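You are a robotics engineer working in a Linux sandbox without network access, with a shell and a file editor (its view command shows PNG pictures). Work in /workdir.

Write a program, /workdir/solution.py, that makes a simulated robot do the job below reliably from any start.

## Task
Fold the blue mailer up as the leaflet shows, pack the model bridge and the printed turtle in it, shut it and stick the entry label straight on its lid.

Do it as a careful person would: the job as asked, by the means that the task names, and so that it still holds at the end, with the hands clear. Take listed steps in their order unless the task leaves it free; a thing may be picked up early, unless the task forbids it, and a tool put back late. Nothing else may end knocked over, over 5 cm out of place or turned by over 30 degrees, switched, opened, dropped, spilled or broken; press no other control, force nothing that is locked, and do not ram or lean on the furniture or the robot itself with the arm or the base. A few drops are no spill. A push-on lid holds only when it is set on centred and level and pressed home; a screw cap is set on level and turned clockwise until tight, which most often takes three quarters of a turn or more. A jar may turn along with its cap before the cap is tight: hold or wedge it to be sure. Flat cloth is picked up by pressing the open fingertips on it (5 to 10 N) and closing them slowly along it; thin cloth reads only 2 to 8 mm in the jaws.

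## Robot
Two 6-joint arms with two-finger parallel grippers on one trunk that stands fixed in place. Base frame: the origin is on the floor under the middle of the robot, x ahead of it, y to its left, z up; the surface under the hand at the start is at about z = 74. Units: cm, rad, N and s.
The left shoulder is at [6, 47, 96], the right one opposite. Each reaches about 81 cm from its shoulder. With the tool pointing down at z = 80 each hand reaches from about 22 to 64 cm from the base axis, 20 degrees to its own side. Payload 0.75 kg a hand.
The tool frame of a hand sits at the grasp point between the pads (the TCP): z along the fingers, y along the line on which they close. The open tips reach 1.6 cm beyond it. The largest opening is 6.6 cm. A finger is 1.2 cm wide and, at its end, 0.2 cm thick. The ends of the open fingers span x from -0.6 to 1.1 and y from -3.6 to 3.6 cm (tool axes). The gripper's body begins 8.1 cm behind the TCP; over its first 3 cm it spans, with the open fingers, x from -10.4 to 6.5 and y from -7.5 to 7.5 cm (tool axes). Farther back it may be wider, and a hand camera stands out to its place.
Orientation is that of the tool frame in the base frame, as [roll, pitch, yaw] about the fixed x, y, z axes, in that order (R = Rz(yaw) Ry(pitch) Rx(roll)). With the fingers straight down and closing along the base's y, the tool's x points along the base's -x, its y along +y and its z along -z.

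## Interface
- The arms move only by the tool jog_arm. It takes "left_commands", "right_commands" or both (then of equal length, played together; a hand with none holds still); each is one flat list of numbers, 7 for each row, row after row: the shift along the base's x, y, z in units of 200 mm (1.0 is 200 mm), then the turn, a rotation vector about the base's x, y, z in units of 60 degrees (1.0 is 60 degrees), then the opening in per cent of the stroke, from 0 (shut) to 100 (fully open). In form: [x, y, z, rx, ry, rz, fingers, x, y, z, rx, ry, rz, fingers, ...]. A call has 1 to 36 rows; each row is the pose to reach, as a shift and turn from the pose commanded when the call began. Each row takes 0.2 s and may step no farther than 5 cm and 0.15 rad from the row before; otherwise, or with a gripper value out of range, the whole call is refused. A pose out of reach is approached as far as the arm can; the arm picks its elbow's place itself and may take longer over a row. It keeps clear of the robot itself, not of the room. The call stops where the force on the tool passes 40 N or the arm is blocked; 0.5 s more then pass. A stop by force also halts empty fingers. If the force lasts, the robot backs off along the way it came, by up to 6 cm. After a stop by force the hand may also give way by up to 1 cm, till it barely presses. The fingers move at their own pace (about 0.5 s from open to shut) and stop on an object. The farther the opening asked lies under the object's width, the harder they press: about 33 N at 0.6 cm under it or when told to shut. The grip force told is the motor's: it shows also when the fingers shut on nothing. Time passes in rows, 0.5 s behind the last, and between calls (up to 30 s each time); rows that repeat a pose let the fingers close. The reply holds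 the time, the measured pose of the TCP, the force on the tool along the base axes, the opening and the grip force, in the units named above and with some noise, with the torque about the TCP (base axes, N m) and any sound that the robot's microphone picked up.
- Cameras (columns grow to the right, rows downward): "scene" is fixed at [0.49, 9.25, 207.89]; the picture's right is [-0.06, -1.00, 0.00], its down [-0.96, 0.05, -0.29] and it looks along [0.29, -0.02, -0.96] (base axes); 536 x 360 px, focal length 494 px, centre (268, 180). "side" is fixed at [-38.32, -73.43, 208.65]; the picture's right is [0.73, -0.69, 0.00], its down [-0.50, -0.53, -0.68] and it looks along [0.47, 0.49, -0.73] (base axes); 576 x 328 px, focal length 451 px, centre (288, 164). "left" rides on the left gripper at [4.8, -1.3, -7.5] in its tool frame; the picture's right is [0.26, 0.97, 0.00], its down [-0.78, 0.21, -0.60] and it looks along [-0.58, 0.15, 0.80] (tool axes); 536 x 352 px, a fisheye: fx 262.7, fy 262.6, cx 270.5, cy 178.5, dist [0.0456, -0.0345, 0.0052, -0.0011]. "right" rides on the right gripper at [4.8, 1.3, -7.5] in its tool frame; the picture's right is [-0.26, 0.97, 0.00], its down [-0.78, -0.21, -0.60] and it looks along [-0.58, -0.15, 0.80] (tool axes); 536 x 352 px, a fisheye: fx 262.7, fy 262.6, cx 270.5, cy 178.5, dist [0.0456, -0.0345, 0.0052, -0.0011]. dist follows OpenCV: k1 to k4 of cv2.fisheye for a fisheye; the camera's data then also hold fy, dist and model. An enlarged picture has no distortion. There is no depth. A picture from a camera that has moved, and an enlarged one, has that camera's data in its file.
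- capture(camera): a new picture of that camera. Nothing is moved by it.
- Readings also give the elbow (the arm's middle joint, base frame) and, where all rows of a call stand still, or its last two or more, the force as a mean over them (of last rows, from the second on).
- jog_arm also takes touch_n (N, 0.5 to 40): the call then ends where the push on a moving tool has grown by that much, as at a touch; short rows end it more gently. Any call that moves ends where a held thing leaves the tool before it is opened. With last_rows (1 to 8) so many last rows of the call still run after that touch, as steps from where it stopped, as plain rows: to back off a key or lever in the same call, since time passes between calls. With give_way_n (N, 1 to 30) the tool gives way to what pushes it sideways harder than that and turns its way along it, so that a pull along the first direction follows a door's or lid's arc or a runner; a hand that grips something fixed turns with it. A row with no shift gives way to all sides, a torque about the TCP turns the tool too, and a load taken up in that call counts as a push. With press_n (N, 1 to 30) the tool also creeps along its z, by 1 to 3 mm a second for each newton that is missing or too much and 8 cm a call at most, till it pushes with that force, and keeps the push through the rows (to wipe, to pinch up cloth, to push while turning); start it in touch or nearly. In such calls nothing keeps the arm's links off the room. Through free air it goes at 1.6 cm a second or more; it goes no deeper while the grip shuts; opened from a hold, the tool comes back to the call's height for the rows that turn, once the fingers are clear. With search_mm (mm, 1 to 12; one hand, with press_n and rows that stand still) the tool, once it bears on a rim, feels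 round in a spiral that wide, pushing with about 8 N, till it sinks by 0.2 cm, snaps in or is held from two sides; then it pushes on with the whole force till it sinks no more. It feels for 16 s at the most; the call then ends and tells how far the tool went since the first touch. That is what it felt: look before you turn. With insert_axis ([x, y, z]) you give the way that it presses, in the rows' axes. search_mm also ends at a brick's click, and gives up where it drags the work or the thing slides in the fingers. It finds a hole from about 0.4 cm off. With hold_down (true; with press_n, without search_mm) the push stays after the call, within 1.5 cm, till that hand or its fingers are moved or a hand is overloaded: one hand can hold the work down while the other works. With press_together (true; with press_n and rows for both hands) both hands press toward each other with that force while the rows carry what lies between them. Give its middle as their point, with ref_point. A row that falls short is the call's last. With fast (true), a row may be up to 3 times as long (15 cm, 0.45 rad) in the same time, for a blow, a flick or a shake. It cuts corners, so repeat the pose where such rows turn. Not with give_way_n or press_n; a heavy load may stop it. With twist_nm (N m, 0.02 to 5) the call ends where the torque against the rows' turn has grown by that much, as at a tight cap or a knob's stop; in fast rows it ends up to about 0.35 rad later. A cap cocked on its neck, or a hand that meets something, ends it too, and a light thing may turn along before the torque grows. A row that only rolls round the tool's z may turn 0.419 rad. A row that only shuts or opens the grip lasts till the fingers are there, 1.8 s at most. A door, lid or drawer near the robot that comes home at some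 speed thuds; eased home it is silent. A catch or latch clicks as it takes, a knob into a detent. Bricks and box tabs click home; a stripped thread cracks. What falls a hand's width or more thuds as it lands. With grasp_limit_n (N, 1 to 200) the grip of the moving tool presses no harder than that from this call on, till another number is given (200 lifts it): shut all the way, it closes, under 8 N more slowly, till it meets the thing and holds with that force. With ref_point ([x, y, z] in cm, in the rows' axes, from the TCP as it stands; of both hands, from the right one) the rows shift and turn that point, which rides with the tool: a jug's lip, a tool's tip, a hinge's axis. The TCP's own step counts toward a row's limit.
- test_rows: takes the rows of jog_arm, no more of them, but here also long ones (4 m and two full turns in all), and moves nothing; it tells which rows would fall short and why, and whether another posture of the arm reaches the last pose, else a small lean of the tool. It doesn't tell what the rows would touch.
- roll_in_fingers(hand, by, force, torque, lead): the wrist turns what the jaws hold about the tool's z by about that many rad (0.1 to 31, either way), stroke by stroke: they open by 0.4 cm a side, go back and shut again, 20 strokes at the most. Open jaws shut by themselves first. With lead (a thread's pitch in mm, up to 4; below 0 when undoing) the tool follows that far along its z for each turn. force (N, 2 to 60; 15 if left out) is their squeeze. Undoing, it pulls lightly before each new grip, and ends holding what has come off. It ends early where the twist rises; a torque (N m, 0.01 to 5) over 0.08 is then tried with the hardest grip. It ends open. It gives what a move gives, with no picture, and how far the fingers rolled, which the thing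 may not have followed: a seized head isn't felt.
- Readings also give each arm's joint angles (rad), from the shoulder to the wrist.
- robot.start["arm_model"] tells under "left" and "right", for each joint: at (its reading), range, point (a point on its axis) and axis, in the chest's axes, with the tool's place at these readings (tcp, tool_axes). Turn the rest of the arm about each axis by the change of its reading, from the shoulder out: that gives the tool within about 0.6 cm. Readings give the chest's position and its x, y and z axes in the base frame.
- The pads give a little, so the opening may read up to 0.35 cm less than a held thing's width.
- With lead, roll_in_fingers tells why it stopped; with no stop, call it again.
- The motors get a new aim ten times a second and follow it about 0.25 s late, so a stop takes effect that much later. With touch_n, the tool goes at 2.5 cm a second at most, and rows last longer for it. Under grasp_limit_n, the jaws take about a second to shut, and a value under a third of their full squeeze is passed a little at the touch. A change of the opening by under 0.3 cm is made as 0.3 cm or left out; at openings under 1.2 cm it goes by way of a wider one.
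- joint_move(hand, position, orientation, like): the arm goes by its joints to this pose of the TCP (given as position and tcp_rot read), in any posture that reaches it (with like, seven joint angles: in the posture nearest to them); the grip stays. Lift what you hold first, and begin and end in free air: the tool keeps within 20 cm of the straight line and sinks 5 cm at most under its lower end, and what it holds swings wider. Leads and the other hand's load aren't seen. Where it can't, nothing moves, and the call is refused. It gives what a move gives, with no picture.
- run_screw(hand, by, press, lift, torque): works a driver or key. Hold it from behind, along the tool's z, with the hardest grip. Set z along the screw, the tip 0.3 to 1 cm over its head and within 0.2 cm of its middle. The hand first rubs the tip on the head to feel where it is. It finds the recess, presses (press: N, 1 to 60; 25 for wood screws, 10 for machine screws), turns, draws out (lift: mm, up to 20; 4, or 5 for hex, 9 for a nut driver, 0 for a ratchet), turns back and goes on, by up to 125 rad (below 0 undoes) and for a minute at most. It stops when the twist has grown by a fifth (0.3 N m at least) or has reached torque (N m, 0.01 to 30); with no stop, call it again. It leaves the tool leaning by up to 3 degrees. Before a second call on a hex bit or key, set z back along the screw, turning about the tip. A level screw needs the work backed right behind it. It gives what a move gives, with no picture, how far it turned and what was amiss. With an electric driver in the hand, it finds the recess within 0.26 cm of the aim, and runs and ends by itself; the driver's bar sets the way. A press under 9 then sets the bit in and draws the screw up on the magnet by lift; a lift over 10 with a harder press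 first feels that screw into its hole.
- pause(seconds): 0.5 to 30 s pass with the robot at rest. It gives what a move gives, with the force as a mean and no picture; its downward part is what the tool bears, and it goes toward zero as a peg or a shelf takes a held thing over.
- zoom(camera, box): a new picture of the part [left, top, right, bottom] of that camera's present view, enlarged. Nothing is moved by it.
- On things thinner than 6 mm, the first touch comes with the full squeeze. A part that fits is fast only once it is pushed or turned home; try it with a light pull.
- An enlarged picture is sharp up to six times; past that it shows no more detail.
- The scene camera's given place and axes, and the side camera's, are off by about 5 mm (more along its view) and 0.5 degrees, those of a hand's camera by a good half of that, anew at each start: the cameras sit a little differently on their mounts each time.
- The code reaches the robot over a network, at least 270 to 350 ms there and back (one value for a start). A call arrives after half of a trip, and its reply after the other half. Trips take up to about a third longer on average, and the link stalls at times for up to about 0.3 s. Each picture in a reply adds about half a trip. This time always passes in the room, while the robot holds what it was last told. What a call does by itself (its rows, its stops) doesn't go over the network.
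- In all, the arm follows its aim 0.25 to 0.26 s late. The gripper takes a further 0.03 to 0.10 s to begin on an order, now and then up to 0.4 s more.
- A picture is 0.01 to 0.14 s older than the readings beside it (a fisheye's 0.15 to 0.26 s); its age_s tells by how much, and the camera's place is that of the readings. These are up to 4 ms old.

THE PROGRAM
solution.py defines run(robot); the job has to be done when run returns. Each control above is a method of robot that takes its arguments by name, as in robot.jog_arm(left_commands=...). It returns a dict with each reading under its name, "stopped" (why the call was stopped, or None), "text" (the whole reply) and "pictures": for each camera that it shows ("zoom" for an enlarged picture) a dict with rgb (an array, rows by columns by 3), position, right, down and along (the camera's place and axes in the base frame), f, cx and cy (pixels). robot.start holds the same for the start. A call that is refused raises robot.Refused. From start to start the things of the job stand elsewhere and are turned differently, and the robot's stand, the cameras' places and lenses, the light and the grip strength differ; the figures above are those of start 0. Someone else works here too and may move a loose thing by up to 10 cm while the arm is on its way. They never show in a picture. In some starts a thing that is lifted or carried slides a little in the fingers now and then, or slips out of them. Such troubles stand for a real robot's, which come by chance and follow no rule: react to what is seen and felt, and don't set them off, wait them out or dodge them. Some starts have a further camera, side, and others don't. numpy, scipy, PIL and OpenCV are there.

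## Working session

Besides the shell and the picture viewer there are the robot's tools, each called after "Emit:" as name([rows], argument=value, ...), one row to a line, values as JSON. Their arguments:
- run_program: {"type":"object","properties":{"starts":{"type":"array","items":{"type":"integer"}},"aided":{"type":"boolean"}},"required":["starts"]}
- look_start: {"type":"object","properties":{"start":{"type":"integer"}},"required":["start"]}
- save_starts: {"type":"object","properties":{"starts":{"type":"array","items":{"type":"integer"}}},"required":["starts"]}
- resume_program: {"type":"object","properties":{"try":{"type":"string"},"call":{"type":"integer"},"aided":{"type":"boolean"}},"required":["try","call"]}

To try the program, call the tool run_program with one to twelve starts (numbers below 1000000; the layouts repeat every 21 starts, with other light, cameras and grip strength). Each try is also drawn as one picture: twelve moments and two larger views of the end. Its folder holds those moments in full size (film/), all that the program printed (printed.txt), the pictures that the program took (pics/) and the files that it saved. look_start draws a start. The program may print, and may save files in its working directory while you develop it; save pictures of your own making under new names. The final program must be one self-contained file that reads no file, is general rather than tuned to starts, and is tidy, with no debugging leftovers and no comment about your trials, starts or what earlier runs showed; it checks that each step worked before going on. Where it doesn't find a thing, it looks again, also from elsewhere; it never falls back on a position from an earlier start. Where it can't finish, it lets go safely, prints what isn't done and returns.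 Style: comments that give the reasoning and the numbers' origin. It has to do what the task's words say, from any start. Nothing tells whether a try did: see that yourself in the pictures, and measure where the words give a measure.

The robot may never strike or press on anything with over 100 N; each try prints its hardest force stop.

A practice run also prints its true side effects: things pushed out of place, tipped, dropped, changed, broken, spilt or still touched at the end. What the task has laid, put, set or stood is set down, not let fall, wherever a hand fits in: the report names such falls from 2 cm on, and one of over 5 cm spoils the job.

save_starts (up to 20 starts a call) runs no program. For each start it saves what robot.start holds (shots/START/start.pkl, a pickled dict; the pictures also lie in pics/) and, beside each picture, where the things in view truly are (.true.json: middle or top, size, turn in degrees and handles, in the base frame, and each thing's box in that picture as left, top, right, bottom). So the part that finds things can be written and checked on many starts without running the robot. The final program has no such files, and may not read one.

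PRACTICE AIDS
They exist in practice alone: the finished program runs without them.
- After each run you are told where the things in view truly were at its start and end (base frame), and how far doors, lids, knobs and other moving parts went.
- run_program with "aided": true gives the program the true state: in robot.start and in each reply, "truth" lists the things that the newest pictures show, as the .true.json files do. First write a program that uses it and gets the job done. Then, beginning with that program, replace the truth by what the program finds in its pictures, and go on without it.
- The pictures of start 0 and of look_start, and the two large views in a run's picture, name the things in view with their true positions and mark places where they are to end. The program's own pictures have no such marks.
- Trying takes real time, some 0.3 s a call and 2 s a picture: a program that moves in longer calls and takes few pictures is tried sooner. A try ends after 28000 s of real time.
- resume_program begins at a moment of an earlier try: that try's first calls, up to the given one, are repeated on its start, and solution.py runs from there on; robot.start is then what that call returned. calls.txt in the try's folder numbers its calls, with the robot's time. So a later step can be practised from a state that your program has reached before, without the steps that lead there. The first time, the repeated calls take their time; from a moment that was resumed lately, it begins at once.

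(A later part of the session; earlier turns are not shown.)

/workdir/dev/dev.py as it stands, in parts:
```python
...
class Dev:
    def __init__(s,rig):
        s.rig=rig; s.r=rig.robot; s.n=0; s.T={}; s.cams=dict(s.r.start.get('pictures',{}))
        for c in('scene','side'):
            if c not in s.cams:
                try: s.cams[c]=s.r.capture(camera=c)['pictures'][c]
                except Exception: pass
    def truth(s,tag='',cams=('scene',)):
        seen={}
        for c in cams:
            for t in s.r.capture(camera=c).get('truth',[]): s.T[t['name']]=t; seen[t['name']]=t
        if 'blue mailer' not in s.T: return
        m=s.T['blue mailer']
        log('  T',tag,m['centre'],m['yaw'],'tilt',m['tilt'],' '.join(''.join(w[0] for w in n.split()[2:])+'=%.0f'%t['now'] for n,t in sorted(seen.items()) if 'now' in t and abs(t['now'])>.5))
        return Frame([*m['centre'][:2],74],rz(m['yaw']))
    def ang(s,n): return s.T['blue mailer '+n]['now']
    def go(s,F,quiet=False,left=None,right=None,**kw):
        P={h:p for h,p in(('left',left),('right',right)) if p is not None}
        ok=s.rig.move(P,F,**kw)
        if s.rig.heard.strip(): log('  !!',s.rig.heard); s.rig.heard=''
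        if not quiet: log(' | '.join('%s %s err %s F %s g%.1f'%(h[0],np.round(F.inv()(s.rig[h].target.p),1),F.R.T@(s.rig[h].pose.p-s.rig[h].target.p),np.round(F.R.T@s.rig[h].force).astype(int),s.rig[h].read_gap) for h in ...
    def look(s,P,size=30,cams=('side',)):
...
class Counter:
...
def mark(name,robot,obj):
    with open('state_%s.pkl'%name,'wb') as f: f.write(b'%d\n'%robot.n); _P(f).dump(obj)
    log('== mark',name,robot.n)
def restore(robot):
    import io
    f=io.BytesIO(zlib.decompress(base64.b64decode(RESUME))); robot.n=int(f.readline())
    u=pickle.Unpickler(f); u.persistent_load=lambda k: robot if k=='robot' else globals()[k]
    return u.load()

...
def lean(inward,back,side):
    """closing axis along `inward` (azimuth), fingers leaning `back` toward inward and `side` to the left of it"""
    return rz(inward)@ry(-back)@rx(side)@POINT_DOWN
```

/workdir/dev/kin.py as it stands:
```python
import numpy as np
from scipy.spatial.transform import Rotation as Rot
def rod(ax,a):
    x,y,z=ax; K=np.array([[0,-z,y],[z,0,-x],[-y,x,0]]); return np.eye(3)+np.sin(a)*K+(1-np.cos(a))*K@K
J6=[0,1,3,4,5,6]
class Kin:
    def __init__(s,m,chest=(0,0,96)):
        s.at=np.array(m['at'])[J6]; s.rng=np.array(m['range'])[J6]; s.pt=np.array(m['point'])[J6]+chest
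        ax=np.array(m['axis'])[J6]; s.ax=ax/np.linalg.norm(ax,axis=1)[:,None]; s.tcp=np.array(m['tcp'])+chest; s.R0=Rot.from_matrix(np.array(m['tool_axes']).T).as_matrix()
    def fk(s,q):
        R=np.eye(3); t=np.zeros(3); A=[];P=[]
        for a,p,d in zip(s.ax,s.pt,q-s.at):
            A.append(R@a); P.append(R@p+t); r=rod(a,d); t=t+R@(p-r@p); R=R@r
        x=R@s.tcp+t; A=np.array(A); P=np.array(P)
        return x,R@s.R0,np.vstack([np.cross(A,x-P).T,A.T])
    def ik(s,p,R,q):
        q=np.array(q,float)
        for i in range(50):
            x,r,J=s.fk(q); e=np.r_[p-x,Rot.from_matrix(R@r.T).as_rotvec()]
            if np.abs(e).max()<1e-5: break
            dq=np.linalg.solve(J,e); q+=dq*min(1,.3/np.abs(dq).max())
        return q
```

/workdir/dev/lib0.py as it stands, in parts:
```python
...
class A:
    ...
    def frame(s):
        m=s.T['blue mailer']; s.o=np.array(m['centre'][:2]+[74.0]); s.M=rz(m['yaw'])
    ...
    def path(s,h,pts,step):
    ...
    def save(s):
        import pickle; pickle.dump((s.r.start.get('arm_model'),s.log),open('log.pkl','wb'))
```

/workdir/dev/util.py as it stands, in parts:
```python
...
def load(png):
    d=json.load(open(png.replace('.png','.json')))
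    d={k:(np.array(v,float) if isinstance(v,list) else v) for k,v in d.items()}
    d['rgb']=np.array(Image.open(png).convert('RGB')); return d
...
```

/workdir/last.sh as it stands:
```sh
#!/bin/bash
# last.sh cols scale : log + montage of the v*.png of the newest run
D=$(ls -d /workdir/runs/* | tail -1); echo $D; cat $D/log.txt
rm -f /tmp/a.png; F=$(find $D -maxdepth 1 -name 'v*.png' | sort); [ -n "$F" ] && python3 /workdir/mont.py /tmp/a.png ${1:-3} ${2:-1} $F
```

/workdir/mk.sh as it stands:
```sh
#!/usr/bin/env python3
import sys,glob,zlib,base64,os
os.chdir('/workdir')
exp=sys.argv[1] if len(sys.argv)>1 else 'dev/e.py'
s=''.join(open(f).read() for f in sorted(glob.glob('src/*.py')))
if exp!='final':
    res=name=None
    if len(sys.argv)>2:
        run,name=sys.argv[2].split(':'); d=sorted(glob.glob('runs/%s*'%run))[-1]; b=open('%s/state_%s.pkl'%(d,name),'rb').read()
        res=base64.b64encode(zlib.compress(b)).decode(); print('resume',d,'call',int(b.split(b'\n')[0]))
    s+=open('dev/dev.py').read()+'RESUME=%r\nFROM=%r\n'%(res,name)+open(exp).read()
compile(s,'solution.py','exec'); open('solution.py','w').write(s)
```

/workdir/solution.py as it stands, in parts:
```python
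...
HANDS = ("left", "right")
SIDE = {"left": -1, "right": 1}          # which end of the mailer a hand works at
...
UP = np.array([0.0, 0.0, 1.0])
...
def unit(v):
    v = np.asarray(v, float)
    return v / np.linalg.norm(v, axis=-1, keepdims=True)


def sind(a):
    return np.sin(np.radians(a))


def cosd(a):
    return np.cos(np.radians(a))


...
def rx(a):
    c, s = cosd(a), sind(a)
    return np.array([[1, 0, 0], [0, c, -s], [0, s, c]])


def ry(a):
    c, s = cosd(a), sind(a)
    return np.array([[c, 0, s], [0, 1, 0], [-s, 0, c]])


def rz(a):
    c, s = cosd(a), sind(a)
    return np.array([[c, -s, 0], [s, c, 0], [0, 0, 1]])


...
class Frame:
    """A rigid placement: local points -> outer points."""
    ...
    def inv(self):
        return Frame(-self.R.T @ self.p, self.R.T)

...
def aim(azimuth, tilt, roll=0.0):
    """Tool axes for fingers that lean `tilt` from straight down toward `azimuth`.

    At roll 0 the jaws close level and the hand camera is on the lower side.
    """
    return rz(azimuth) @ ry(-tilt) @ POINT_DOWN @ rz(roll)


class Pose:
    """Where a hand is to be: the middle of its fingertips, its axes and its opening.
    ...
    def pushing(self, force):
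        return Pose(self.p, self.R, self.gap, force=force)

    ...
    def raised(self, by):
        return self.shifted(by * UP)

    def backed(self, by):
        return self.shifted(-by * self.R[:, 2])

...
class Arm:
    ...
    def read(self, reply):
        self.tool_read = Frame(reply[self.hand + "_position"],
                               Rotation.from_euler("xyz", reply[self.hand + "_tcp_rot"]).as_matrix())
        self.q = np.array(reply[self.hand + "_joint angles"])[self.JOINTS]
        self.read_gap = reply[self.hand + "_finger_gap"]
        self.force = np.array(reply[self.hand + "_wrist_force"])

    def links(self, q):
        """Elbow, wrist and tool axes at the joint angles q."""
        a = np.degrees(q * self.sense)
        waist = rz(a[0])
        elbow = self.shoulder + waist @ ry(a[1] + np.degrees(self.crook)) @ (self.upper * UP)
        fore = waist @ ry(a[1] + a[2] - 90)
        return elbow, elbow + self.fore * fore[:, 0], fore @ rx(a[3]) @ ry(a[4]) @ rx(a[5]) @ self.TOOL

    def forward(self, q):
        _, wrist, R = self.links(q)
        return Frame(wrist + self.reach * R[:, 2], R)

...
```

View /tmp/a.png

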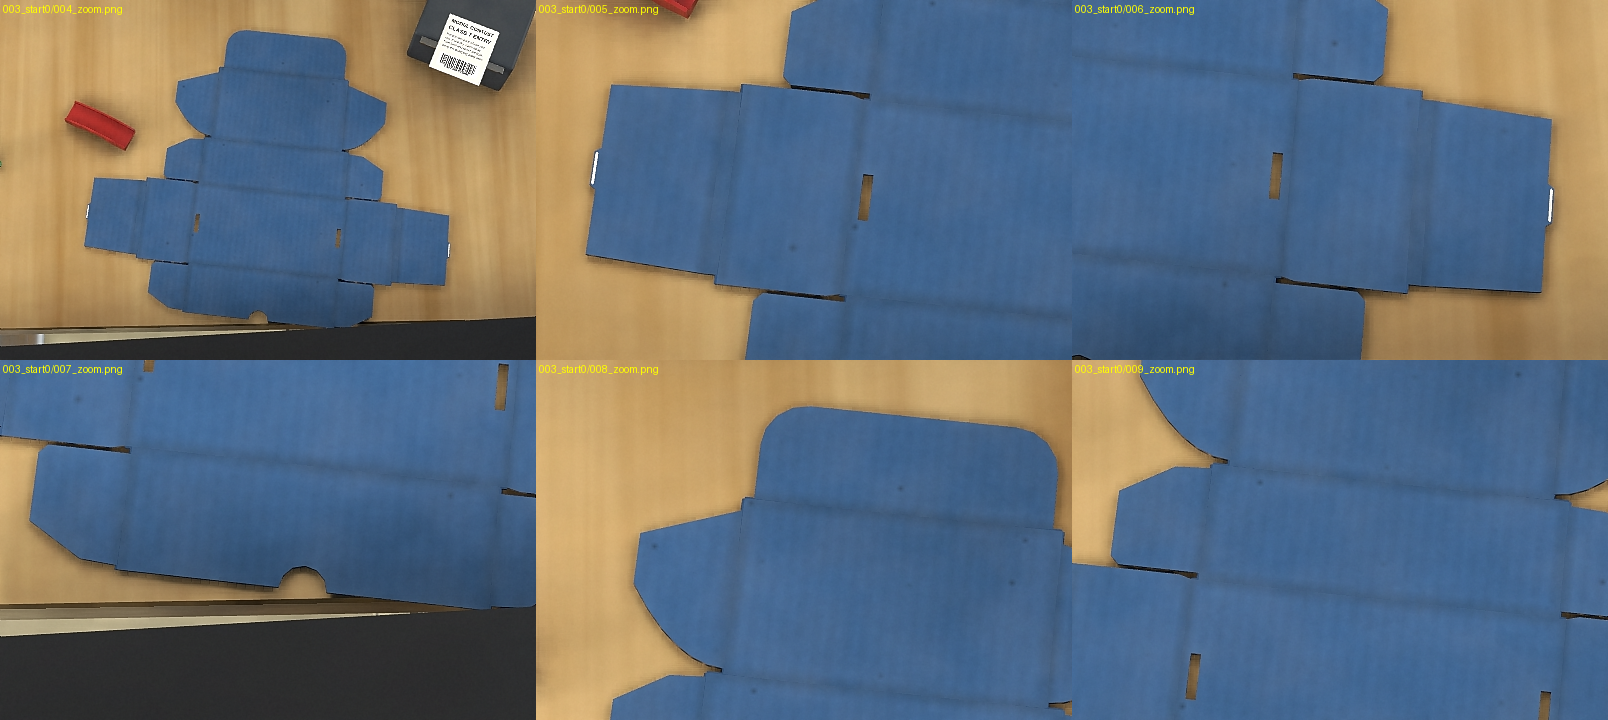

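```bash
cd /workdir && cat dev/calfit.py | head -80; cat dev/util.py; cat mont.py; python3 -c "import mujoco" ; python3 -c "import matplotlib; print(matplotlib.__version__)"
```

```text
import sys,pickle,glob; sys.path.insert(0,'/workdir/dev')
from util import *
from kin import *
from scipy.optimize import least_squares
np.set_printoptions(suppress=True,precision=2,linewidth=220)
segs=[((1.5,-10.33),(8.3,-10.33)),((10.5,-9.92),(12.5,-8.68)),((12.7,-8.3),(12.7,-5.5)),((13,-4.75),(14.3,-4.75)),((15.2,-4.32),(20.5,-4.06)),((20.7,-3.8),(20.7,-1.3)),((20.7,1.3),(20.7,3.8)),((20.5,4.06),(15.2,4.32)),((14.3,4.75),(13,4.75)),((12.7,5.5),(12.7,8.3)),((12.5,8.68),(10.5,9.92)),((12.5,14.6),(12.5,16.8)),((12.2,17.1),(8.2,18.49)),((7.25,19.7),(7.2,22.3)),((5,24.45),(0.2,24.45))]
P=[];N=[];ID=[]
for i,(a,b) in enumerate(segs):
    a,b=np.array(a),np.array(b); d=b-a; L=np.linalg.norm(d); n=np.array([d[1],-d[0]])/L
    for p in np.linspace(a,b,int(L/.35)+2):
        for s in(1,-1): P.append([p[0]*s,p[1],.28]); N.append([n[0]*s,n[1],0]); ID.append(i)
P=np.array(P);N=np.array(N);ID=np.array(ID)
def edges(c,B,Pw,Nw,w):
    uv=proj(c,Pw); t=proj(c,Pw+.05*np.cross(Nw,[0,0,1]))-uv; t/=np.linalg.norm(t,axis=1)[:,None]; n=np.c_[t[:,1],-t[:,0]]; n*=np.sign(((proj(c,Pw+.05*Nw)-uv)*n).sum(1))[:,None]
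    s=np.arange(-w-4,w+8.1,1.); X=(uv[:,None]+s[None,:,None]*n[:,None]-.5).astype(np.float32)
    v=cv2.remap(B,X[...,0],X[...,1],cv2.INTER_LINEAR,borderValue=0)
    out=[]
    for i in range(len(uv)):
        k=[j for j in range(4,len(s)-8) if v[i,j]>.08>=v[i,j+1] and v[i,j-3]>.14 and v[i,j+1:j+8].min()<-.1]
        if k:
            j=min(k,key=lambda j:abs(s[j])); out.append((i,s[j]+(v[i,j]-.08)/(v[i,j]-v[i,j+1])))
    i=np.array([o[0] for o in out],int); d=np.array([o[1] for o in out])
    return i,uv[i]+d[:,None]*n[i],n[i]
def moved(c,x,p,R):
    D=R@Rot.from_rotvec(np.radians(x[3:])).as_matrix()@R.T
    return {**c,'position':p+D@(c['position']-p)+R@x[:3],**{k:D@c[k] for k in('right','down','along')}}
if __name__=='__main__':
  res={}
  for st in(10,12,19):
    T,pics=pickle.load(open(f'/workdir/runs/007_start{st}/pics.pkl','rb')); m_,log=pickle.load(open(f'/workdir/runs/007_start{st}/log.pkl','rb'))
    T=truth(st); m=T['blue mailer']; d=np.array(T['blue mailer right inner wall']['handles'][0])-T['blue mailer left inner wall']['handles'][0] if 'blue mailer right inner wall' in T else [np.cos(np.radians(m['yaw'])),np.sin(np.radians(m['yaw']))]; M=rod([0,0,1],np.arctan2(d[1],d[0]))
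    Pw=P@M.T+[*m['centre'][:2],74]; Nw=N@M.T; x0={'left':np.zeros(6),'right':np.zeros(6)}
    for h,i,c in pics:
        r=log[i][2]; p=np.array(r[h+'_position']); R=Rot.from_euler('xyz',r[h+'_tcp_rot']).as_matrix()
        f=cv2.GaussianBlur(c['rgb'].astype(np.float32),(0,0),.7); B=(f[...,2]-f[...,0])/(f.sum(2)+30)
        x=x0[h].copy()
        for w in(40,25,12,6,3):
            k,uv,n=edges(moved(c,x,p,R),B,Pw,Nw,w)
            if len(k)<10: break
            o=least_squares(lambda x:np.r_[((proj(moved(c,x,p,R),Pw[k])-uv)*n).sum(1),x[:3]*w/3,x[3:]*w/20],x,loss='soft_l1',f_scale=w/6); x=o.x
        sd=np.sqrt(np.diag(np.linalg.inv(o.jac.T@o.jac)))
        if len(k)>90 and sd[:3].max()<.09:
            x0[h]=x; res.setdefault((st,h),[]).append((x,p,R,np.array(r[h+'_joint angles'])[J6],{a:b for a,b in c.items() if a!='rgb'},k,uv,n,Pw,Nw,r,log[i][0][h],log[i][1][h],m_[h]))
  pickle.dump(res,open('/tmp/cal.pkl','wb'))
  for key,v in res.items():
    X=np.array([a[0] for a in v]); print(key,len(v),'mean',X.mean(0),'sd',X.std(0))
  for a in res[10,'right']: print(a[0],'world',a[2]@a[0][:3],a[2]@a[0][3:],a[3])
import json, numpy as np, cv2, glob, pickle
from PIL import Image
def load(png):
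    d=json.load(open(png.replace('.png','.json')))
    d={k:(np.array(v,float) if isinstance(v,list) else v) for k,v in d.items()}
    d['rgb']=np.array(Image.open(png).convert('RGB')); return d
def proj(c,P):
    d=np.asarray(P,float)-c['position']; x=d@c['right']; y=d@c['down']; z=d@c['along']
    if c.get('model')=='fisheye':
        r=np.hypot(x,y); th=np.arctan2(r,z); k=c['dist']; td=th*(1+k[0]*th**2+k[1]*th**4+k[2]*th**6+k[3]*th**8); s=td/np.maximum(r,1e-9)
        return np.stack([c['cx']+c['f']*x*s,c['cy']+c['fy']*y*s],-1)
    return np.stack([c['cx']+c['f']*x/z,c['cy']+c['f']*y/z],-1)
def truth(s):
    T={}
    for f in glob.glob(f'/workdir/shots/{s}/pics/*.true.json'):
        d=json.load(open(f))
        if isinstance(d,dict): d=d.get('things',d)
        for t in d: T[t['name']]=t
    return T
import sys
from PIL import Image, ImageDraw
def mont(files, out, cols=2, scale=1.0, label=True):
    ims=[Image.open(f).convert('RGB') for f in files]
    ims=[i.resize((int(i.width*scale),int(i.height*scale)),Image.LANCZOS) for i in ims]
    w=max(i.width for i in ims); h=max(i.height for i in ims)
    rows=(len(ims)+cols-1)//cols
    M=Image.new('RGB',(w*cols,h*rows))
    for k,i in enumerate(ims):
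        if label: ImageDraw.Draw(i).text((3,3),'/'.join(files[k].split('/')[-3::2]),fill=(255,255,0))
        M.paste(i,((k%cols)*w,(k//cols)*h))
    M.save(out)
if __name__=='__main__':
    mont(sys.argv[4:], sys.argv[1], int(sys.argv[2]), float(sys.argv[3]))Traceback (most recent call last):
  File "<string>", line 1, in <module>
    import matplotlib; print(matplotlib.__version__)
    ^^^^^^^^^^^^^^^^^
ModuleNotFoundError: No module named 'matplotlib'
```

```bash
cd /tmp && python3 -c "import mujoco; print(mujoco.__version__)"; python3 -m pip list 2>/dev/null | head -40
```

```text
3.10.0
```

```bash
cd /workdir && cat > src/20_mailer.py <<'E'
# ---------------------------------------------------------------- the mailer
# Mailer frame: u to the right, v toward the lid, z up, origin under the middle of the
# floor. All sizes were measured on enlarged pictures of the flat blank.

CARD = 0.28                               # thickness; the creases lie at half of it
HALF_U, HALF_V, WALL = 8.83, 4.65, 5.7    # floor's half sizes, height of the walls
EAR_U, EAR_END = 8.49, 12.7
TOP_U, INNER_U, INNER_END = 14.53, 15.2, 20.7
LID_V, TUCK_V, TUCK_END = 10.35, 19.3, 24.45
WING_U, WING_END = 7.73, 12.5


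def both_halves(half):
    return half + [(-u, v) for u, v in half[::-1]]


def list_panels():
    """Name: parent, direction from the crease to the free end, crease's place, outline."""
    panels = {
        "floor": (None, 0, 0, both_halves([(HALF_U, -HALF_V), (HALF_U, HALF_V)])),
        "front wall": ("floor", -90, HALF_V, both_halves([(EAR_U, -LID_V), (EAR_U, -HALF_V)])),
        "back wall": ("floor", 90, HALF_V, both_halves([(EAR_U, HALF_V), (EAR_U, LID_V)])),
        "lid": ("back wall", 90, LID_V, both_halves([(WING_U, LID_V), (WING_U, TUCK_V)])),
        "tuck flap": ("lid", 90, TUCK_V, both_halves([(7.25, TUCK_V), (7.25, 22.45), (6.98, 23.45),
                                                     (6.25, 24.18), (5.25, TUCK_END)]))}
    ear = [(EAR_U, 5.0), (EAR_END, 5.0), (EAR_END, 8.55), (10.3, 10.05), (EAR_U, 10.1)]
    for hand, s in SIDE.items():
        for name, parent, crease, outline in (
                ("front ear", "front wall", EAR_U, [(u, -v) for u, v in ear[::-1]]),
                ("back ear", "back wall", EAR_U, ear),
                ("outer wall", "floor", HALF_U, [(HALF_U, -4.75), (TOP_U, -4.75), (TOP_U, 4.75), (HALF_U, 4.75)]),
                ("wall top", hand + " outer wall", TOP_U,
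                 [(TOP_U, -4.35), (INNER_U, -4.35), (INNER_U, 4.35), (TOP_U, 4.35)]),
                ("inner wall", hand + " wall top", INNER_U,
                 [(INNER_U, -4.33), (INNER_END, -4.05), (INNER_END, 4.05), (INNER_U, 4.33)]),
                ("lid wing", "lid", WING_U, [(WING_U, 10.6), (8.6, 10.8), (10, 11.6), (11.4, 12.9),
                                             (WING_END, 14.4), (WING_END, 17.0), (WING_U, 18.65)])):
            panels[f"{hand} {name}"] = (parent, 90 - 90 * s, crease, [(s * u, v) for u, v in outline[::s]])
    return panels


PANELS = list_panels()


class Mailer:
    """Where the mailer lies and how far each crease is folded (degrees)."""

    def __init__(self, frame, folds=None):
        self.frame = frame
        self.folds = {**dict.fromkeys(PANELS, 0.0), **(folds or {})}

    def folded(self, folds):
        return Mailer(self.frame, {**self.folds, **folds})

    def panel(self, name):
        """Takes points of the flat blank to where this panel has them, in the mailer frame."""
        parent, direction, crease, _ = PANELS[name]
        if parent is None:
            return Frame()
        R = rz(direction) @ ry(-self.folds[name]) @ rz(-direction)
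        pivot = rz(direction) @ (crease, 0, CARD / 2)
        return self.panel(parent) @ Frame(pivot - R @ pivot, R)

    def corners(self, name, z=CARD / 2):
        """A panel's outline in the base frame."""
        return (self.frame @ self.panel(name))([(u, v, z) for u, v in PANELS[name][3]])


E
cat > dev/clear.py <<'E'
# design-time clearance checks / drawing (exec'd after src)
from scipy.spatial import ConvexHull
import itertools
def _box(x,y,z): return np.array(list(itertools.product(x,y,z)),float)
def hand_parts(hand,gap):
    P={}
    for s in(1,-1):
        y=s*gap/2
        P['fing%+d'%s]=np.r_[_box((-.35,.85),(y,y+.2*s),(1.62,)),_box((-3.05,3.05),(y,y+2.9*s),(-4.5,))]
        P['carr%+d'%s]=_box((-3.05,3.05),(y,y+2.9*s),(-4.5,-7.5))
    P['rail']=_box((-3.3,2.8),(-7.5,7.5),(-10.3,-7.7)); P['dummy']=_box((-11.6,-3),(-2.3,2.3),(-13.8,-9.2))
    y=1.3*SIDE[hand]; P['cam']=_box((3,6.5),(y-2,y+2),(-10.5,-6.8)); P['wrist']=_box((-3.5,3.5),(-3.5,3.5),(-23,-10))
    return P
def hull(V):
    h=ConvexHull(V); E={tuple(sorted((s[i],s[j]))) for s in h.simplices for i,j in((0,1),(1,2),(0,2))}
    return np.unique(h.equations.round(6),axis=0),np.concatenate([np.linspace(V[a],V[b],int(np.linalg.norm(V[a]-V[b])/.25)+2) for a,b in E]),V
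def dist(A,B):
    c=np.linalg.norm(A[2].mean(0)-B[2].mean(0))-sum(np.linalg.norm(X[2]-X[2].mean(0),axis=1).max() for X in(A,B))
    if c>3: return c
    return min((X[1]@Y[0][:,:3].T+Y[0][:,3]).max(1).min() for X,Y in((A,B),(B,A)))
def arm_hulls(arm,q,gap):
    T=arm.forward(q+arm.offsets); H={k:hull(T(v)) for k,v in hand_parts(arm.hand,gap).items()}
    e,w,_=arm.links(q+arm.offsets); a=unit(w-e); b=unit(np.cross(a,UP)); c=np.cross(a,b)
    H['fore']=hull(np.array([p+3.2*(i*b+j*c) for p in(e,w) for i in(1,-1) for j in(1,-1)]))
    return H
def mailer_hulls(M): return {n:hull(np.r_[M.corners(n,0),M.corners(n,CARD)]) for n in PANELS}
def nearest(A,B,lim=1.):
    return sorted((round(float(d),1),a,b) for a in A for b in B for d in[dist(A[a],B[b])] if d<lim)
def draw(F,groups,centre=(0,0,6),half=22,px=330):
    ims=[]
    for R in(np.array([[1,0,0],[0,-1,0],[0,0,1.]]),np.array([[1,0,0],[0,0,-1],[0,-1,0.]]),np.array([[0,1,0],[0,0,-1],[1,0,0.]])):
        im=np.full((px,px,3),255,np.uint8); L=[]
        for H,col in groups:
            for h in H.values(): P=(F.inv()(h[2])-centre)@R.T; L.append((P[:,2].mean(),P,col))
        for _,P,col in sorted(L,key=lambda a:a[0]):
            c=cv2.convexHull(((P[:,:2]/half+1)*px/2*8).astype(np.int32)); o=im.copy(); cv2.fillPoly(o,[c],col,cv2.LINE_AA,3); im=cv2.addWeighted(im,.6,o,.4,0); cv2.polylines(im,[c],True,tuple(int(x*.5) for x in col),1,cv2.LINE_AA,3)
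        ims.append(im)
    return np.hstack(ims)
E
cat > dev/dry.py <<'E'
# dry.py START [x y yaw]: run solution.py with a perfect robot; report reach faults, hand-hand and hand-table clearances
import sys,pickle,runpy,os,numpy as np
sys.path.insert(0,'/workdir/dev')
import util
os.makedirs('/tmp/dry',exist_ok=True); os.chdir('/tmp/dry')
st=int(sys.argv[1]); G={'__name__':'sol','DRY':True}; exec(compile(open('/workdir/solution.py').read(),'/workdir/solution.py','exec'),G); exec(open('/workdir/dev/clear.py').read(),G)
S=pickle.load(open(f'/workdir/shots/{st}/start.pkl','rb')); T=list(util.truth(st).values())
if len(sys.argv)>2:
    m=[t for t in T if t['name']=='blue mailer'][0]; m['centre'][:2]=map(float,sys.argv[2:4]); m['yaw']=float(sys.argv[4])
class R:
    start=S
    class Refused(Exception): pass
    def __getattr__(s,k): return lambda **kw: {**S,'truth':T,'pictures':{**S['pictures'],'zoom':S['pictures']['scene']}}
def take(self,reply):
    for a in self.arms.values(): a.q=a.goal.copy(); a.read_gap=a.gap
G['Rig'].take=take
_plan=G['Arm'].plan; _move=G['Rig'].move; rows={}; total=[0]
def plan(self,*a,**k):
    r=_plan(self,*a,**k); rows[self.hand]=r; return r
PLAT={'platform':G['hull'](G['_box']((-20,18.2),(-70,70),(60,80.5)))}
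def move(self,*a,**k):
    rows.clear(); r=_move(self,*a,**k); n=max(map(len,rows.values())); bad={}; total[0]+=n*.2+.9
    for i in sorted({*range(0,n,2),n-1}):
        H={h:G['arm_hulls'](arm,*((lambda x:(x[2],x[1]))(rows[h][min(i,len(rows[h])-1)]) if h in rows else (arm.goal,arm.gap))) for h,arm in self.arms.items()}
        L=G['nearest'](H['left'],H['right'],1.2)+[(round(float(v[2][:,2].min()-74),1),h+' '+p,'table') for h in H for p,v in H[h].items() if 'fing' not in p and v[2][:,2].min()<75.2]+[x for h in H for x in G['nearest'](H[h],PLAT,1.5)]
        for d,a_,b in L: bad[a_,b]=min(bad.get((a_,b),(9,0)),(d,i))
    if bad:
        f=sys._getframe(1)
        while f.f_code.co_name in('go','move'): f=f.f_back
        print('line',f.f_lineno,open('/workdir/solution.py').read().split('\n')[f.f_lineno-1].strip()[:50],'|',', '.join('%s/%s %.1f@%d/%d'%(*k_,*v,n) for k_,v in sorted(bad.items(),key=lambda x:x[1])[:3]))
    return r
G['Arm'].plan=plan; G['Rig'].move=move
try: G['run'](R()); print('dry ok %.0f s'%total[0])
except Exception as e:
    import traceback; print(''.join(traceback.format_tb(e.__traceback__)[1:3])[:700],repr(e)); sys.exit(1)
finally:
    if G.get('SHOTS'):
        from PIL import Image
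        I=G['SHOTS']; I+=[I[0]*0]*(len(I)%2); Image.fromarray(np.vstack([np.hstack(I[i:i+2]) for i in range(0,len(I),2)])).save('/tmp/a.png')
E
cat >> dev/dev.py <<'E'
DRY=globals().get('DRY',False); SHOTS=[]
def show(rig,F,folds,pic=False,lim=.3):
    """dry run only: list hand-card contacts for the assumed folds"""
    if not DRY: return
    M=mailer_hulls(Mailer(F,folds)); H={h:arm_hulls(rig[h],rig[h].goal,rig[h].gap) for h in HANDS}
    print('  show',list(folds.values())[:3],*[(h[0],nearest(H[h],M,lim)) for h in HANDS])
    if pic: SHOTS.append(draw(F,[(M,(60,100,230)),(H['left'],(230,60,60)),(H['right'],(40,180,60))],px=260))
E
cat > dev/e.py <<'E'
def run(robot):
    robot=Counter(robot); rig=restore(robot); d=Dev(rig); F=d.truth()
    L=lambda v,z,t=35,s=0,g=3.5: (lambda R:Pose((-5.,v,z),R,g,-np.sign(R[1,1])))(lean(90,t,s)@rz(90))
    arc=lambda a,r=4.5,**k: L(-4.65-r*cosd(a)-.14*sind(a),.14+r*sind(a)-.14*cosd(a),**k)
    H0=Pose((-2.5,1.5,.7),aim(180,41,0),1.5); H=Pose((0,2.2,.7),aim(180,41,0),0)
    d.go(F,left=L(-6,7,9),right=[H0.raised(2),H.raised(2),H,H.pushing((0,0,-25))],step=.7)
    d.go(F,left=L(-12,3),step=1,free=True,rest=1)
    d.go(F,left=[L(-11,.4),arc(15,4.7)],step=.5); d.truth()
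    for a in (30,45,60,75,90,105,120,135,150,160,170,178):
        if a==135: d.go(F,right=[H.raised(1),H.raised(1).backed(12)])
        d.go(F,left=arc(a,t=np.interp(a,[60,130],[35,15]),s=np.interp(a,[40,90],[0,-20])).pushing(rx(-a)@(0,0,8)),step=.5); d.truth(); show(rig,F,{'front wall':a},a in(30,120))
        if a in(90,178): d.look(F((-2,-2,1)),30,('left','side'))
        if not DRY and d.ang('front wall')<min(a,100)-25: return
    d.go(F,left=[arc(b,t=15,s=-20) for b in list(range(170,40,-10))],quiet=True); d.truth('released')
    mark('folded',robot,rig)
E
./mk.sh dev/e.py 031:up && python3 dev/dry.py 12 41.5 .6 -89
```

```text
resume runs/031_start12 call 52
line 506 d.go(F,left=L(-6,7,9),right=[H0.raised(2),H.raised | rail/dummy -2.0@6/21, carr+1/dummy -0.0@6/21, fing+1/dummy 0.5@4/21
line 507 d.go(F,left=L(-12,3),step=1,free=True,rest=1) | rail/dummy 0.2@0/8, rail/platform 1.0@7/8
line 508 d.go(F,left=[L(-11,.4),arc(15,4.7)],step=.5); d.tr | rail/platform 0.6@4/10
  show [30] ('l', [(-0.3, 'fing-1', 'front wall')]) ('r', [(0.0, 'fing+1', 'floor'), (0.0, 'fing-1', 'floor')])
  show [45] ('l', [(-0.2, 'fing-1', 'front wall')]) ('r', [(0.0, 'fing+1', 'floor'), (0.0, 'fing-1', 'floor')])
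  show [60] ('l', [(-0.0, 'fing-1', 'front wall')]) ('r', [(0.0, 'fing+1', 'floor'), (0.0, 'fing-1', 'floor')])
  show [75] ('l', [(-0.0, 'fing-1', 'front wall')]) ('r', [(0.0, 'fing+1', 'floor'), (0.0, 'fing-1', 'floor')])
  show [90] ('l', [(-0.1, 'fing-1', 'front wall')]) ('r', [(0.0, 'fing+1', 'floor'), (0.0, 'fing-1', 'floor'), (0.2, 'rail', 'front wall')])
  show [105] ('l', [(-0.1, 'fing-1', 'front wall')]) ('r', [(0.0, 'fing+1', 'floor'), (0.0, 'fing-1', 'floor'), (0.3, 'rail', 'front wall')])
  show [120] ('l', [(-0.1, 'fing-1', 'front wall')]) ('r', [(0.0, 'fing+1', 'floor'), (0.0, 'fing-1', 'floor')])
  show [135] ('l', [(-0.1, 'fing-1', 'front wall')]) ('r', [])
  show [150] ('l', [(-0.1, 'fing-1', 'front wall')]) ('r', [])
  show [160] ('l', [(-0.1, 'fing-1', 'front wall')]) ('r', [])
  show [170] ('l', [(-0.1, 'fing-1', 'front wall')]) ('r', [])
  show [178] ('l', [(-0.1, 'fing-1', 'floor'), (-0.1, 'fing-1', 'front wall')]) ('r', [])
dry ok 36 s
```

```bash
cd /workdir && python3 - <<'E'
s=open('dev/e.py').read()
s=s.replace("H=Pose((0,2.2,.7),aim(180,41,0),0)","H=Pose((0,2.2,.7),aim(180,35,0),0)").replace("t=35,s=0","t=30,s=-14").replace("[35,15]","[30,15]").replace("[0,-20]","[-14,-20]")
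s=s.replace("    d.go(F,left=L(-6,7,9),right","    d.go(F,left=L(-6,7,9))\n    d.go(F,right")
open('dev/e.py','w').write(s)
E
./mk.sh dev/e.py 031:up && python3 dev/dry.py 12 41.5 .6 -89 | grep -v show
```

```text
resume runs/031_start12 call 52
line 506 d.go(F,left=L(-6,7,9)) | rail/dummy -1.2@2/5, carr+1/dummy 0.1@4/5, fing+1/dummy 0.6@4/5
line 507 d.go(F,right=[H0.raised(2),H.raised(2),H,H.pushing | rail/dummy -0.4@8/21, carr+1/dummy 0.1@0/21, fing+1/dummy 0.6@0/21
line 508 d.go(F,left=L(-12,3),step=1,free=True,rest=1) | rail/dummy 0.8@0/8
line 509 d.go(F,left=[L(-11,.4),arc(15,4.7)],step=.5); d.tr | rail/platform 1.3@4/10
line 512 d.go(F,left=arc(a,t=np.interp(a,[60,130],[30,15]), | rail/dummy 1.0@2/3
line 512 d.go(F,left=arc(a,t=np.interp(a,[60,130],[30,15]), | rail/dummy 1.0@0/3
line 511 if a==135: d.go(F,right=[H.raised(1),H.raised(1).b | rail/dummy 1.0@0/18
dry ok 38 s
```

Emit:
resume_program(try="031_start12", call=52, aided=true)

```text
start 12: the program ran to its end; ended at 123 s after 26 calls; force stops 0; side effects: cp box front is still touched; picture: runs/032_start12/film.png
truly, at the start (base frame, cm): blue mailer middle [38.9, 7.0, 74.1], turned -106.0 degrees; model bridge middle [53.2, 34.7, 74.9], turned 105.0 degrees; blue mailer inside top [39.3, 6.9, 74.3], turned -106.0 degrees; printed turtle middle [43.7, 44.1, 74.8], turned 39.0 degrees; entry label middle [61.0, -20.6, 81.5], turned -99.0 degrees; blue mailer left inner wall middle [43.9, 24.3, 74.1], turned to -0.0 degrees (shut 90.0, open 0.0); blue mailer left wall top middle [43.1, 21.3, 74.1], turned to -0.0 degrees (shut 90.0, open 0.0); blue mailer left front ear middle [34.8, 19.1, 74.1], turned to -0.0 degrees (shut 90.0, open 0.0); blue mailer right front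 ear middle [28.9, -1.0, 74.1], turned to -0.0 degrees (shut 90.0, open 0.0); blue mailer left outer wall middle [42.2, 18.2, 74.1], turned to -0.0 degrees (shut 90.0, open 0.0); blue mailer right outer wall middle [35.6, -4.2, 74.1], turned to -0.0 degrees (shut 90.0, open 0.0); blue mailer right wall top middle [34.7, -7.3, 74.1], turned to -0.0 degrees (shut 90.0, open 0.0); blue mailer right inner wall middle [33.9, -10.3, 74.1], turned to -0.0 degrees (shut 90.0, open 0.0); blue mailer front wall middle [31.7, 9.1, 74.1], turned to 0.0 degrees (shut 90.0, open 0.0); blue mailer right back ear middle [43.0, -5.1, 74.1], turned to 0.0 degrees (shut 90.0, open 0.0); blue mailer left back ear middle [48.9, 15.0, 74.1], turned to 0.0 degrees (shut 90.0, open 0.0)
truly, at the end (base frame, cm): blue mailer middle [46.0, 0.6, 74.2], turned -100.0 degrees; model bridge middle [53.2, 34.7, 74.9], turned 105.0 degrees; blue mailer inside top [46.4, 0.5, 74.3], turned -100.0 degrees; printed turtle middle [43.7, 44.1, 74.8], turned 39.0 degrees; entry label middle [61.0, -20.6, 81.5], turned -99.0 degrees; blue mailer left front ear middle [42.3, 11.9, 76.6], turned to 0.0 degrees (shut 90.0, open 0.0); blue mailer front wall middle [40.4, 1.6, 76.8], turned to 68.0 degrees (shut 90.0, open 0.0); blue mailer left outer wall middle [48.1, 12.1, 74.2], turned to 0.0 degrees (shut 90.0, open 0.0); blue mailer left wall top middle [48.7, 15.2, 74.2], turned to -0.0 degrees (shut 90.0, open 0.0); blue mailer right front ear middle [38.6, -8.7, 76.6], turned to 0.0 degrees (shut 90.0, open 0.0); blue mailer right outer wall middle [43.9, -10.9, 74.2], turned to 0.0 degrees (shut 90.0, open 0.0); blue mailer left back ear middle [55.1, 9.6, 74.2], turned to 0.0 degrees (shut 90.0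, open 0.0); blue mailer left inner wall middle [49.3, 18.3, 74.2], turned to 0.0 degrees (shut 90.0, open 0.0); blue mailer back wall middle [53.4, -0.8, 74.2], turned to -0.0 degrees (shut 90.0, open 0.0); blue mailer right wall top middle [43.3, -14.1, 74.2], turned to -0.0 degrees (shut 90.0, open 0.0); blue mailer right back ear middle [51.3, -11.1, 74.2], turned to 0.0 degrees (shut 90.0, open 0.0)
truly, parts that move: blue mailer left inner wall turns from 90 (shut) to 0 (open) degrees: -0 at the start, -0 to -0 on the way, 0 at the end; blue mailer left wall top turns from 90 (shut) to 0 (open) degrees: -0 at the start, -0 to -0 on the way, -0 at the end; blue mailer left front ear turns from 90 (shut) to 0 (open) degrees: -0 at the start, -0 to -0 on the way, 0 at the end; blue mailer right front ear turns from 90 (shut) to 0 (open) degrees: -0 at the start, -0 to -0 on the way, 0 at the end; blue mailer left outer wall turns from 90 (shut) to 0 (open) degrees: -0 at the start, -0 to -0 on the way, 0 at the end; blue mailer right outer wall turns from 90 (shut) to 0 (open) degrees: -0 at the start, -0 to -0 on the way, 0 at the end; blue mailer right wall top turns from 90 (shut) to 0 (open) degrees: -0 at the start, -0 to -0 on the way, -0 at the end; blue mailer right inner wall turns from 90 (shut) to 0 (open) degrees: -0 at the start, -0 to -0 on the way, -0 at the end
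```

```bash
cd /workdir && ./last.sh 2 1
```

```text
/workdir/runs/032_start12
  T  [41.5, 0.6, 74.1] -89.0 tilt 0 fw=21
l [-5.  -4.3  7.3] err [-0.11  0.04  0.13] F [ 7  5 -3] g3.5
r [0.  2.2 0.7] err [-0.06  0.16 -0.08] F [ 3 -4 24] g0.0
l [ -5.  -10.5   3.9] err [-0.01  0.08 -0.01] F [1 1 2] g3.5
l [-5.  -7.7  2.1] err [ 0.   -0.19  0.01] F [ 0  1 -3] g3.5
  T  [41.6, 0.6, 74.1] -89.0 tilt 0 fw=21
l [-5.  -7.1  3.1] err [0.17 0.22 0.47] F [ 1 -2 -6] g3.6
  T  [41.6, 0.6, 74.1] -89.0 tilt 0 fw=39
l [-5.  -6.4  4.1] err [0.15 0.36 0.47] F [ 2 -3 -7] g3.6
  T  [41.6, 0.6, 74.1] -89.0 tilt 0 fw=51
l [-5.  -5.5  4.8] err [0.03 0.34 0.3 ] F [ 8  0 -6] g3.6
  T  [41.6, 0.6, 74.1] -89.0 tilt 0 fw=63
l [-5.  -4.4  5.2] err [-0.06  0.44  0.27] F [ 3 -3 -6] g3.6
  T  [41.6, 0.6, 74.1] -89.0 tilt 0 fw=78
l [-5.  -3.2  5.3] err [-0.22  0.4   0.31] F [-3 -8  1] g3.6
  T  [41.6, 0.6, 74.1] -89.0 tilt 0 fw=92
l [-5.  -2.   5.1] err [-0.23  0.43  0.21] F [-4 -8  2] g3.6
  T  [41.6, 0.6, 74.1] -89.0 tilt 0 fw=109
l [-5.  -0.8  4.6] err [-0.26  0.45  0.15] F [-4 -8  3] g3.6
  T  [41.6, 0.7, 74.1] -89.0 tilt 0 fw=124
r [ 6.9  2.2 11.5] err [ 0.02  0.07 -0.03] F [-5  7 -2] g0.0
l [-5.   0.1  3.9] err [-1.19  1.09 -0.36] F [-5 -6  1] g3.5
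  T  [46.0, 0.6, 74.2] -100.0 tilt 0 fw=68
```

```bash
cd /workdir && python3 - <<'E'
s=open('dev/e.py').read()
s=s.replace("        if a==135: d.go(F,right=[H.raised(1),H.raised(1).backed(12)])\n","").replace("(30,45,60,75,90,105,120,135,150,160,170,178)","(30,50,70,90,110,130,140,150)").replace("[-14,-20]","[-14,-24]").replace("in(90,178)","in(150,)")
s=s.replace("step=.5); d.truth(); show","step=.5,quiet=a<130); d.truth(); show")
s=s.replace("    d.go(F,left=[arc(b,t=15,s=-20) for b in list(range(170,40,-10))],quiet=True); d.truth('released')\n","""    A=lambda b: arc(b,t=15,s=-24)
    d.go(F,left=[A(b) for b in range(140,60,-10)],quiet=True); d.truth('released')
    mark('f150',robot,rig)
    for top in (160,175):
        d.go(F,left=[A(b).pushing(rx(-b)@(0,0,8)) for b in np.linspace(90,top,9)]); d.truth()
        d.go(F,left=[A(b) for b in np.linspace(top,70,9)],quiet=True); d.truth('released')
""")
open('dev/e.py','w').write(s)
E
./mk.sh dev/e.py 031:up && python3 dev/dry.py 12 41.5 .6 -89 | tail -8
```

```text
resume runs/031_start12 call 52
line 511 d.go(F,left=arc(a,t=np.interp(a,[60,130],[30,15]), | dummy/dummy 0.1@1/2
  show [150] ('l', [(-0.1, 'fing-1', 'front wall')]) ('r', [(-0.1, 'fing+1', 'front wall'), (0.1, 'fing+1', 'floor'), (0.1, 'fing-1', 'floor')])
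line 515 d.go(F,left=[A(b) for b in range(140,60,-10)],quie | dummy/dummy 0.1@0/10
line 518 d.go(F,left=[A(b).pushing(rx(-b)@(0,0,8)) for b in | dummy/dummy -0.1@9/10
line 519 d.go(F,left=[A(b) for b in np.linspace(top,70,9)], | dummy/dummy -0.1@0/11
line 518 d.go(F,left=[A(b).pushing(rx(-b)@(0,0,8)) for b in | dummy/dummy -0.3@9/10
line 519 d.go(F,left=[A(b) for b in np.linspace(top,70,9)], | dummy/dummy -0.3@0/19
dry ok 42 s
```

Emit:
resume_program(try="031_start12", call=52, aided=true)

```text
start 12: the program ran to its end; ended at 138 s after 35 calls; force stops 1, the hardest at 42 N; side effects: cp box is still touched; cp box front is still touched; picture: runs/033_start12/film.png
truly, at the start (base frame, cm): blue mailer middle [38.9, 7.0, 74.1], turned -106.0 degrees; model bridge middle [53.2, 34.7, 74.9], turned 105.0 degrees; blue mailer inside top [39.3, 6.9, 74.3], turned -106.0 degrees; printed turtle middle [43.7, 44.1, 74.8], turned 39.0 degrees; entry label middle [61.0, -20.6, 81.5], turned -99.0 degrees; blue mailer left inner wall middle [43.9, 24.3, 74.1], turned to -0.0 degrees (shut 90.0, open 0.0); blue mailer left wall top middle [43.1, 21.3, 74.1], turned to -0.0 degrees (shut 90.0, open 0.0); blue mailer left front ear middle [34.8, 19.1, 74.1], turned to -0.0 degrees (shut 90.0, open 0.0); blue mailer right front ear middle [28.9, -1.0, 74.1], turned to -0.0 degrees (shut 90.0, open 0.0); blue mailer left outer wall middle [42.2, 18.2, 74.1], turned to -0.0 degrees (shut 90.0, open 0.0); blue mailer right outer wall middle [35.6, -4.2, 74.1], turned to -0.0 degrees (shut 90.0, open 0.0); blue mailer right wall top middle [34.7, -7.3, 74.1], turned to -0.0 degrees (shut 90.0, open 0.0); blue mailer right inner wall middle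 [33.9, -10.3, 74.1], turned to -0.0 degrees (shut 90.0, open 0.0); blue mailer front wall middle [31.7, 9.1, 74.1], turned to 0.0 degrees (shut 90.0, open 0.0); blue mailer right back ear middle [43.0, -5.1, 74.1], turned to 0.0 degrees (shut 90.0, open 0.0); blue mailer left back ear middle [48.9, 15.0, 74.1], turned to 0.0 degrees (shut 90.0, open 0.0)
truly, at the end (base frame, cm): blue mailer middle [42.6, -0.4, 74.2], turned -91.0 degrees; model bridge middle [53.2, 34.7, 74.9], turned 105.0 degrees; blue mailer inside top [43.0, -0.4, 74.3], turned -91.0 degrees; printed turtle middle [43.7, 44.1, 74.8], turned 39.0 degrees; entry label middle [61.0, -20.6, 81.5], turned -99.0 degrees; blue mailer left front ear middle [36.7, 9.7, 76.8], turned to -40.4 degrees (shut 90.0, open 0.0); blue mailer back wall middle [50.1, -0.5, 74.2], turned to -0.0 degrees (shut 90.0, open 0.0); blue mailer front wall middle [37.9, -0.3, 77.0], turned to 88.4 degrees (shut 90.0, open 0.0); blue mailer left outer wall middle [42.8, 11.3, 74.2], turned to 0.2 degrees (shut 90.0, open 0.0); blue mailer left back ear middle [50.1, 10.0, 74.2], turned to 0.1 degrees (shut 90.0, open 0.0); blue mailer right outer wall middle [42.4, -12.1, 74.2], turned to 0.2 degrees (shut 90.0, open 0.0); blue mailer left wall top middle [42.8, 14.5, 74.2], turned to -0.0 degrees (shut 90.0, open 0.0); blue mailer right back ear middle [49.8, -11.0, 74.2], turned to 0.0 degrees (shut 90.0, open 0.0); blue mailer right front ear middle [36.4, -10.3, 76.8], turned to -40.4 degrees (shut 90.0, open 0.0); blue mailer lid middle [57.5, -0.6, 74.1], turned to 0.0 degrees (shut 90.0, open 0.0); blue mailer left inner wall middle [42.9, 17.6, 74.2], turned to 0.0 degrees (shut 90.0, open 0.0)
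truly, parts that move: blue mailer left inner wall turns from 90 (shut) to 0 (open) degrees: -0 at the start, -0 to -0 on the way, 0 at the end; blue mailer left wall top turns from 90 (shut) to 0 (open) degrees: -0 at the start, -0 to -0 on the way, -0 at the end; blue mailer left front ear turns from 90 (shut) to 0 (open) degrees: -0 at the start, -76 to -0 on the way, -40.4 at the end; blue mailer right front ear turns from 90 (shut) to 0 (open) degrees: -0 at the start, -76 to -0 on the way, -40.4 at the end; blue mailer left outer wall turns from 90 (shut) to 0 (open) degrees: -0 at the start, -0 to 0.3 on the way, 0.2 at the end; blue mailer right outer wall turns from 90 (shut) to 0 (open) degrees: -0 at the start, -0 to 0.2 on the way, 0.2 at the end; blue mailer right wall top turns from 90 (shut) to 0 (open) degrees: -0 at the start, -0 to -0 on the way, -0 at the end; blue mailer right inner wall turns from 90 (shut) to 0 (open) degrees: -0 at the start, -0 to -0 on the way, -0 at the end
```

```bash
cd /workdir && ./last.sh 2 1 | tail -16
```

```text
l [-5.  -0.2  4.1] err [-0.37  0.35 -0.  ] F [-3 -7  4] g3.6
  T  [41.6, 0.6, 74.1] -89.0 tilt 0 fw=134
l [-5.   0.4  3.6] err [-0.35  0.15  0.14] F [ -8 -12  12] g3.6
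  T  [41.6, 0.6, 74.1] -89.0 tilt 0 fw=142 lfe=-15 rfe=-15
l [-5.   0.9  3. ] err [-0.33  0.08  0.37] F [-11 -13  18] g3.6
  T  [41.6, 0.6, 74.1] -89.0 tilt 0 fw=149 lfe=-33 rfe=-33
  T released [41.6, 0.6, 74.1] -89.0 tilt 0 fw=86 lfe=-23 rfe=-23
== mark f150 79
l [-5.   1.2  2.3] err [-0.58  0.37  0.34] F [-12 -11  19] g3.6
  T  [41.7, 0.6, 74.1] -90.0 tilt 0 fw=160 lfe=-76 rfe=-76
  T released [41.7, 0.6, 74.1] -90.0 tilt 0 fw=91 lfe=-38 rfe=-38
  !! stopped in row 10 (left hand): the force on the tool passed its limit at 42 N (the readings are from after the stop) (hand on the other arm); the commanded pose is now the measured one
l [-5.6  1.9  2.6] err [0. 0. 0.] F [1 2 6] g3.6
  T  [42.1, 0.4, 74.1] -90.0 tilt 0 fw=160 lfe=-75 rfe=-75
  T released [42.6, -0.4, 74.2] -91.0 tilt 0 fw=88 lfe=-40 rfe=-40
== mark folded 87
```

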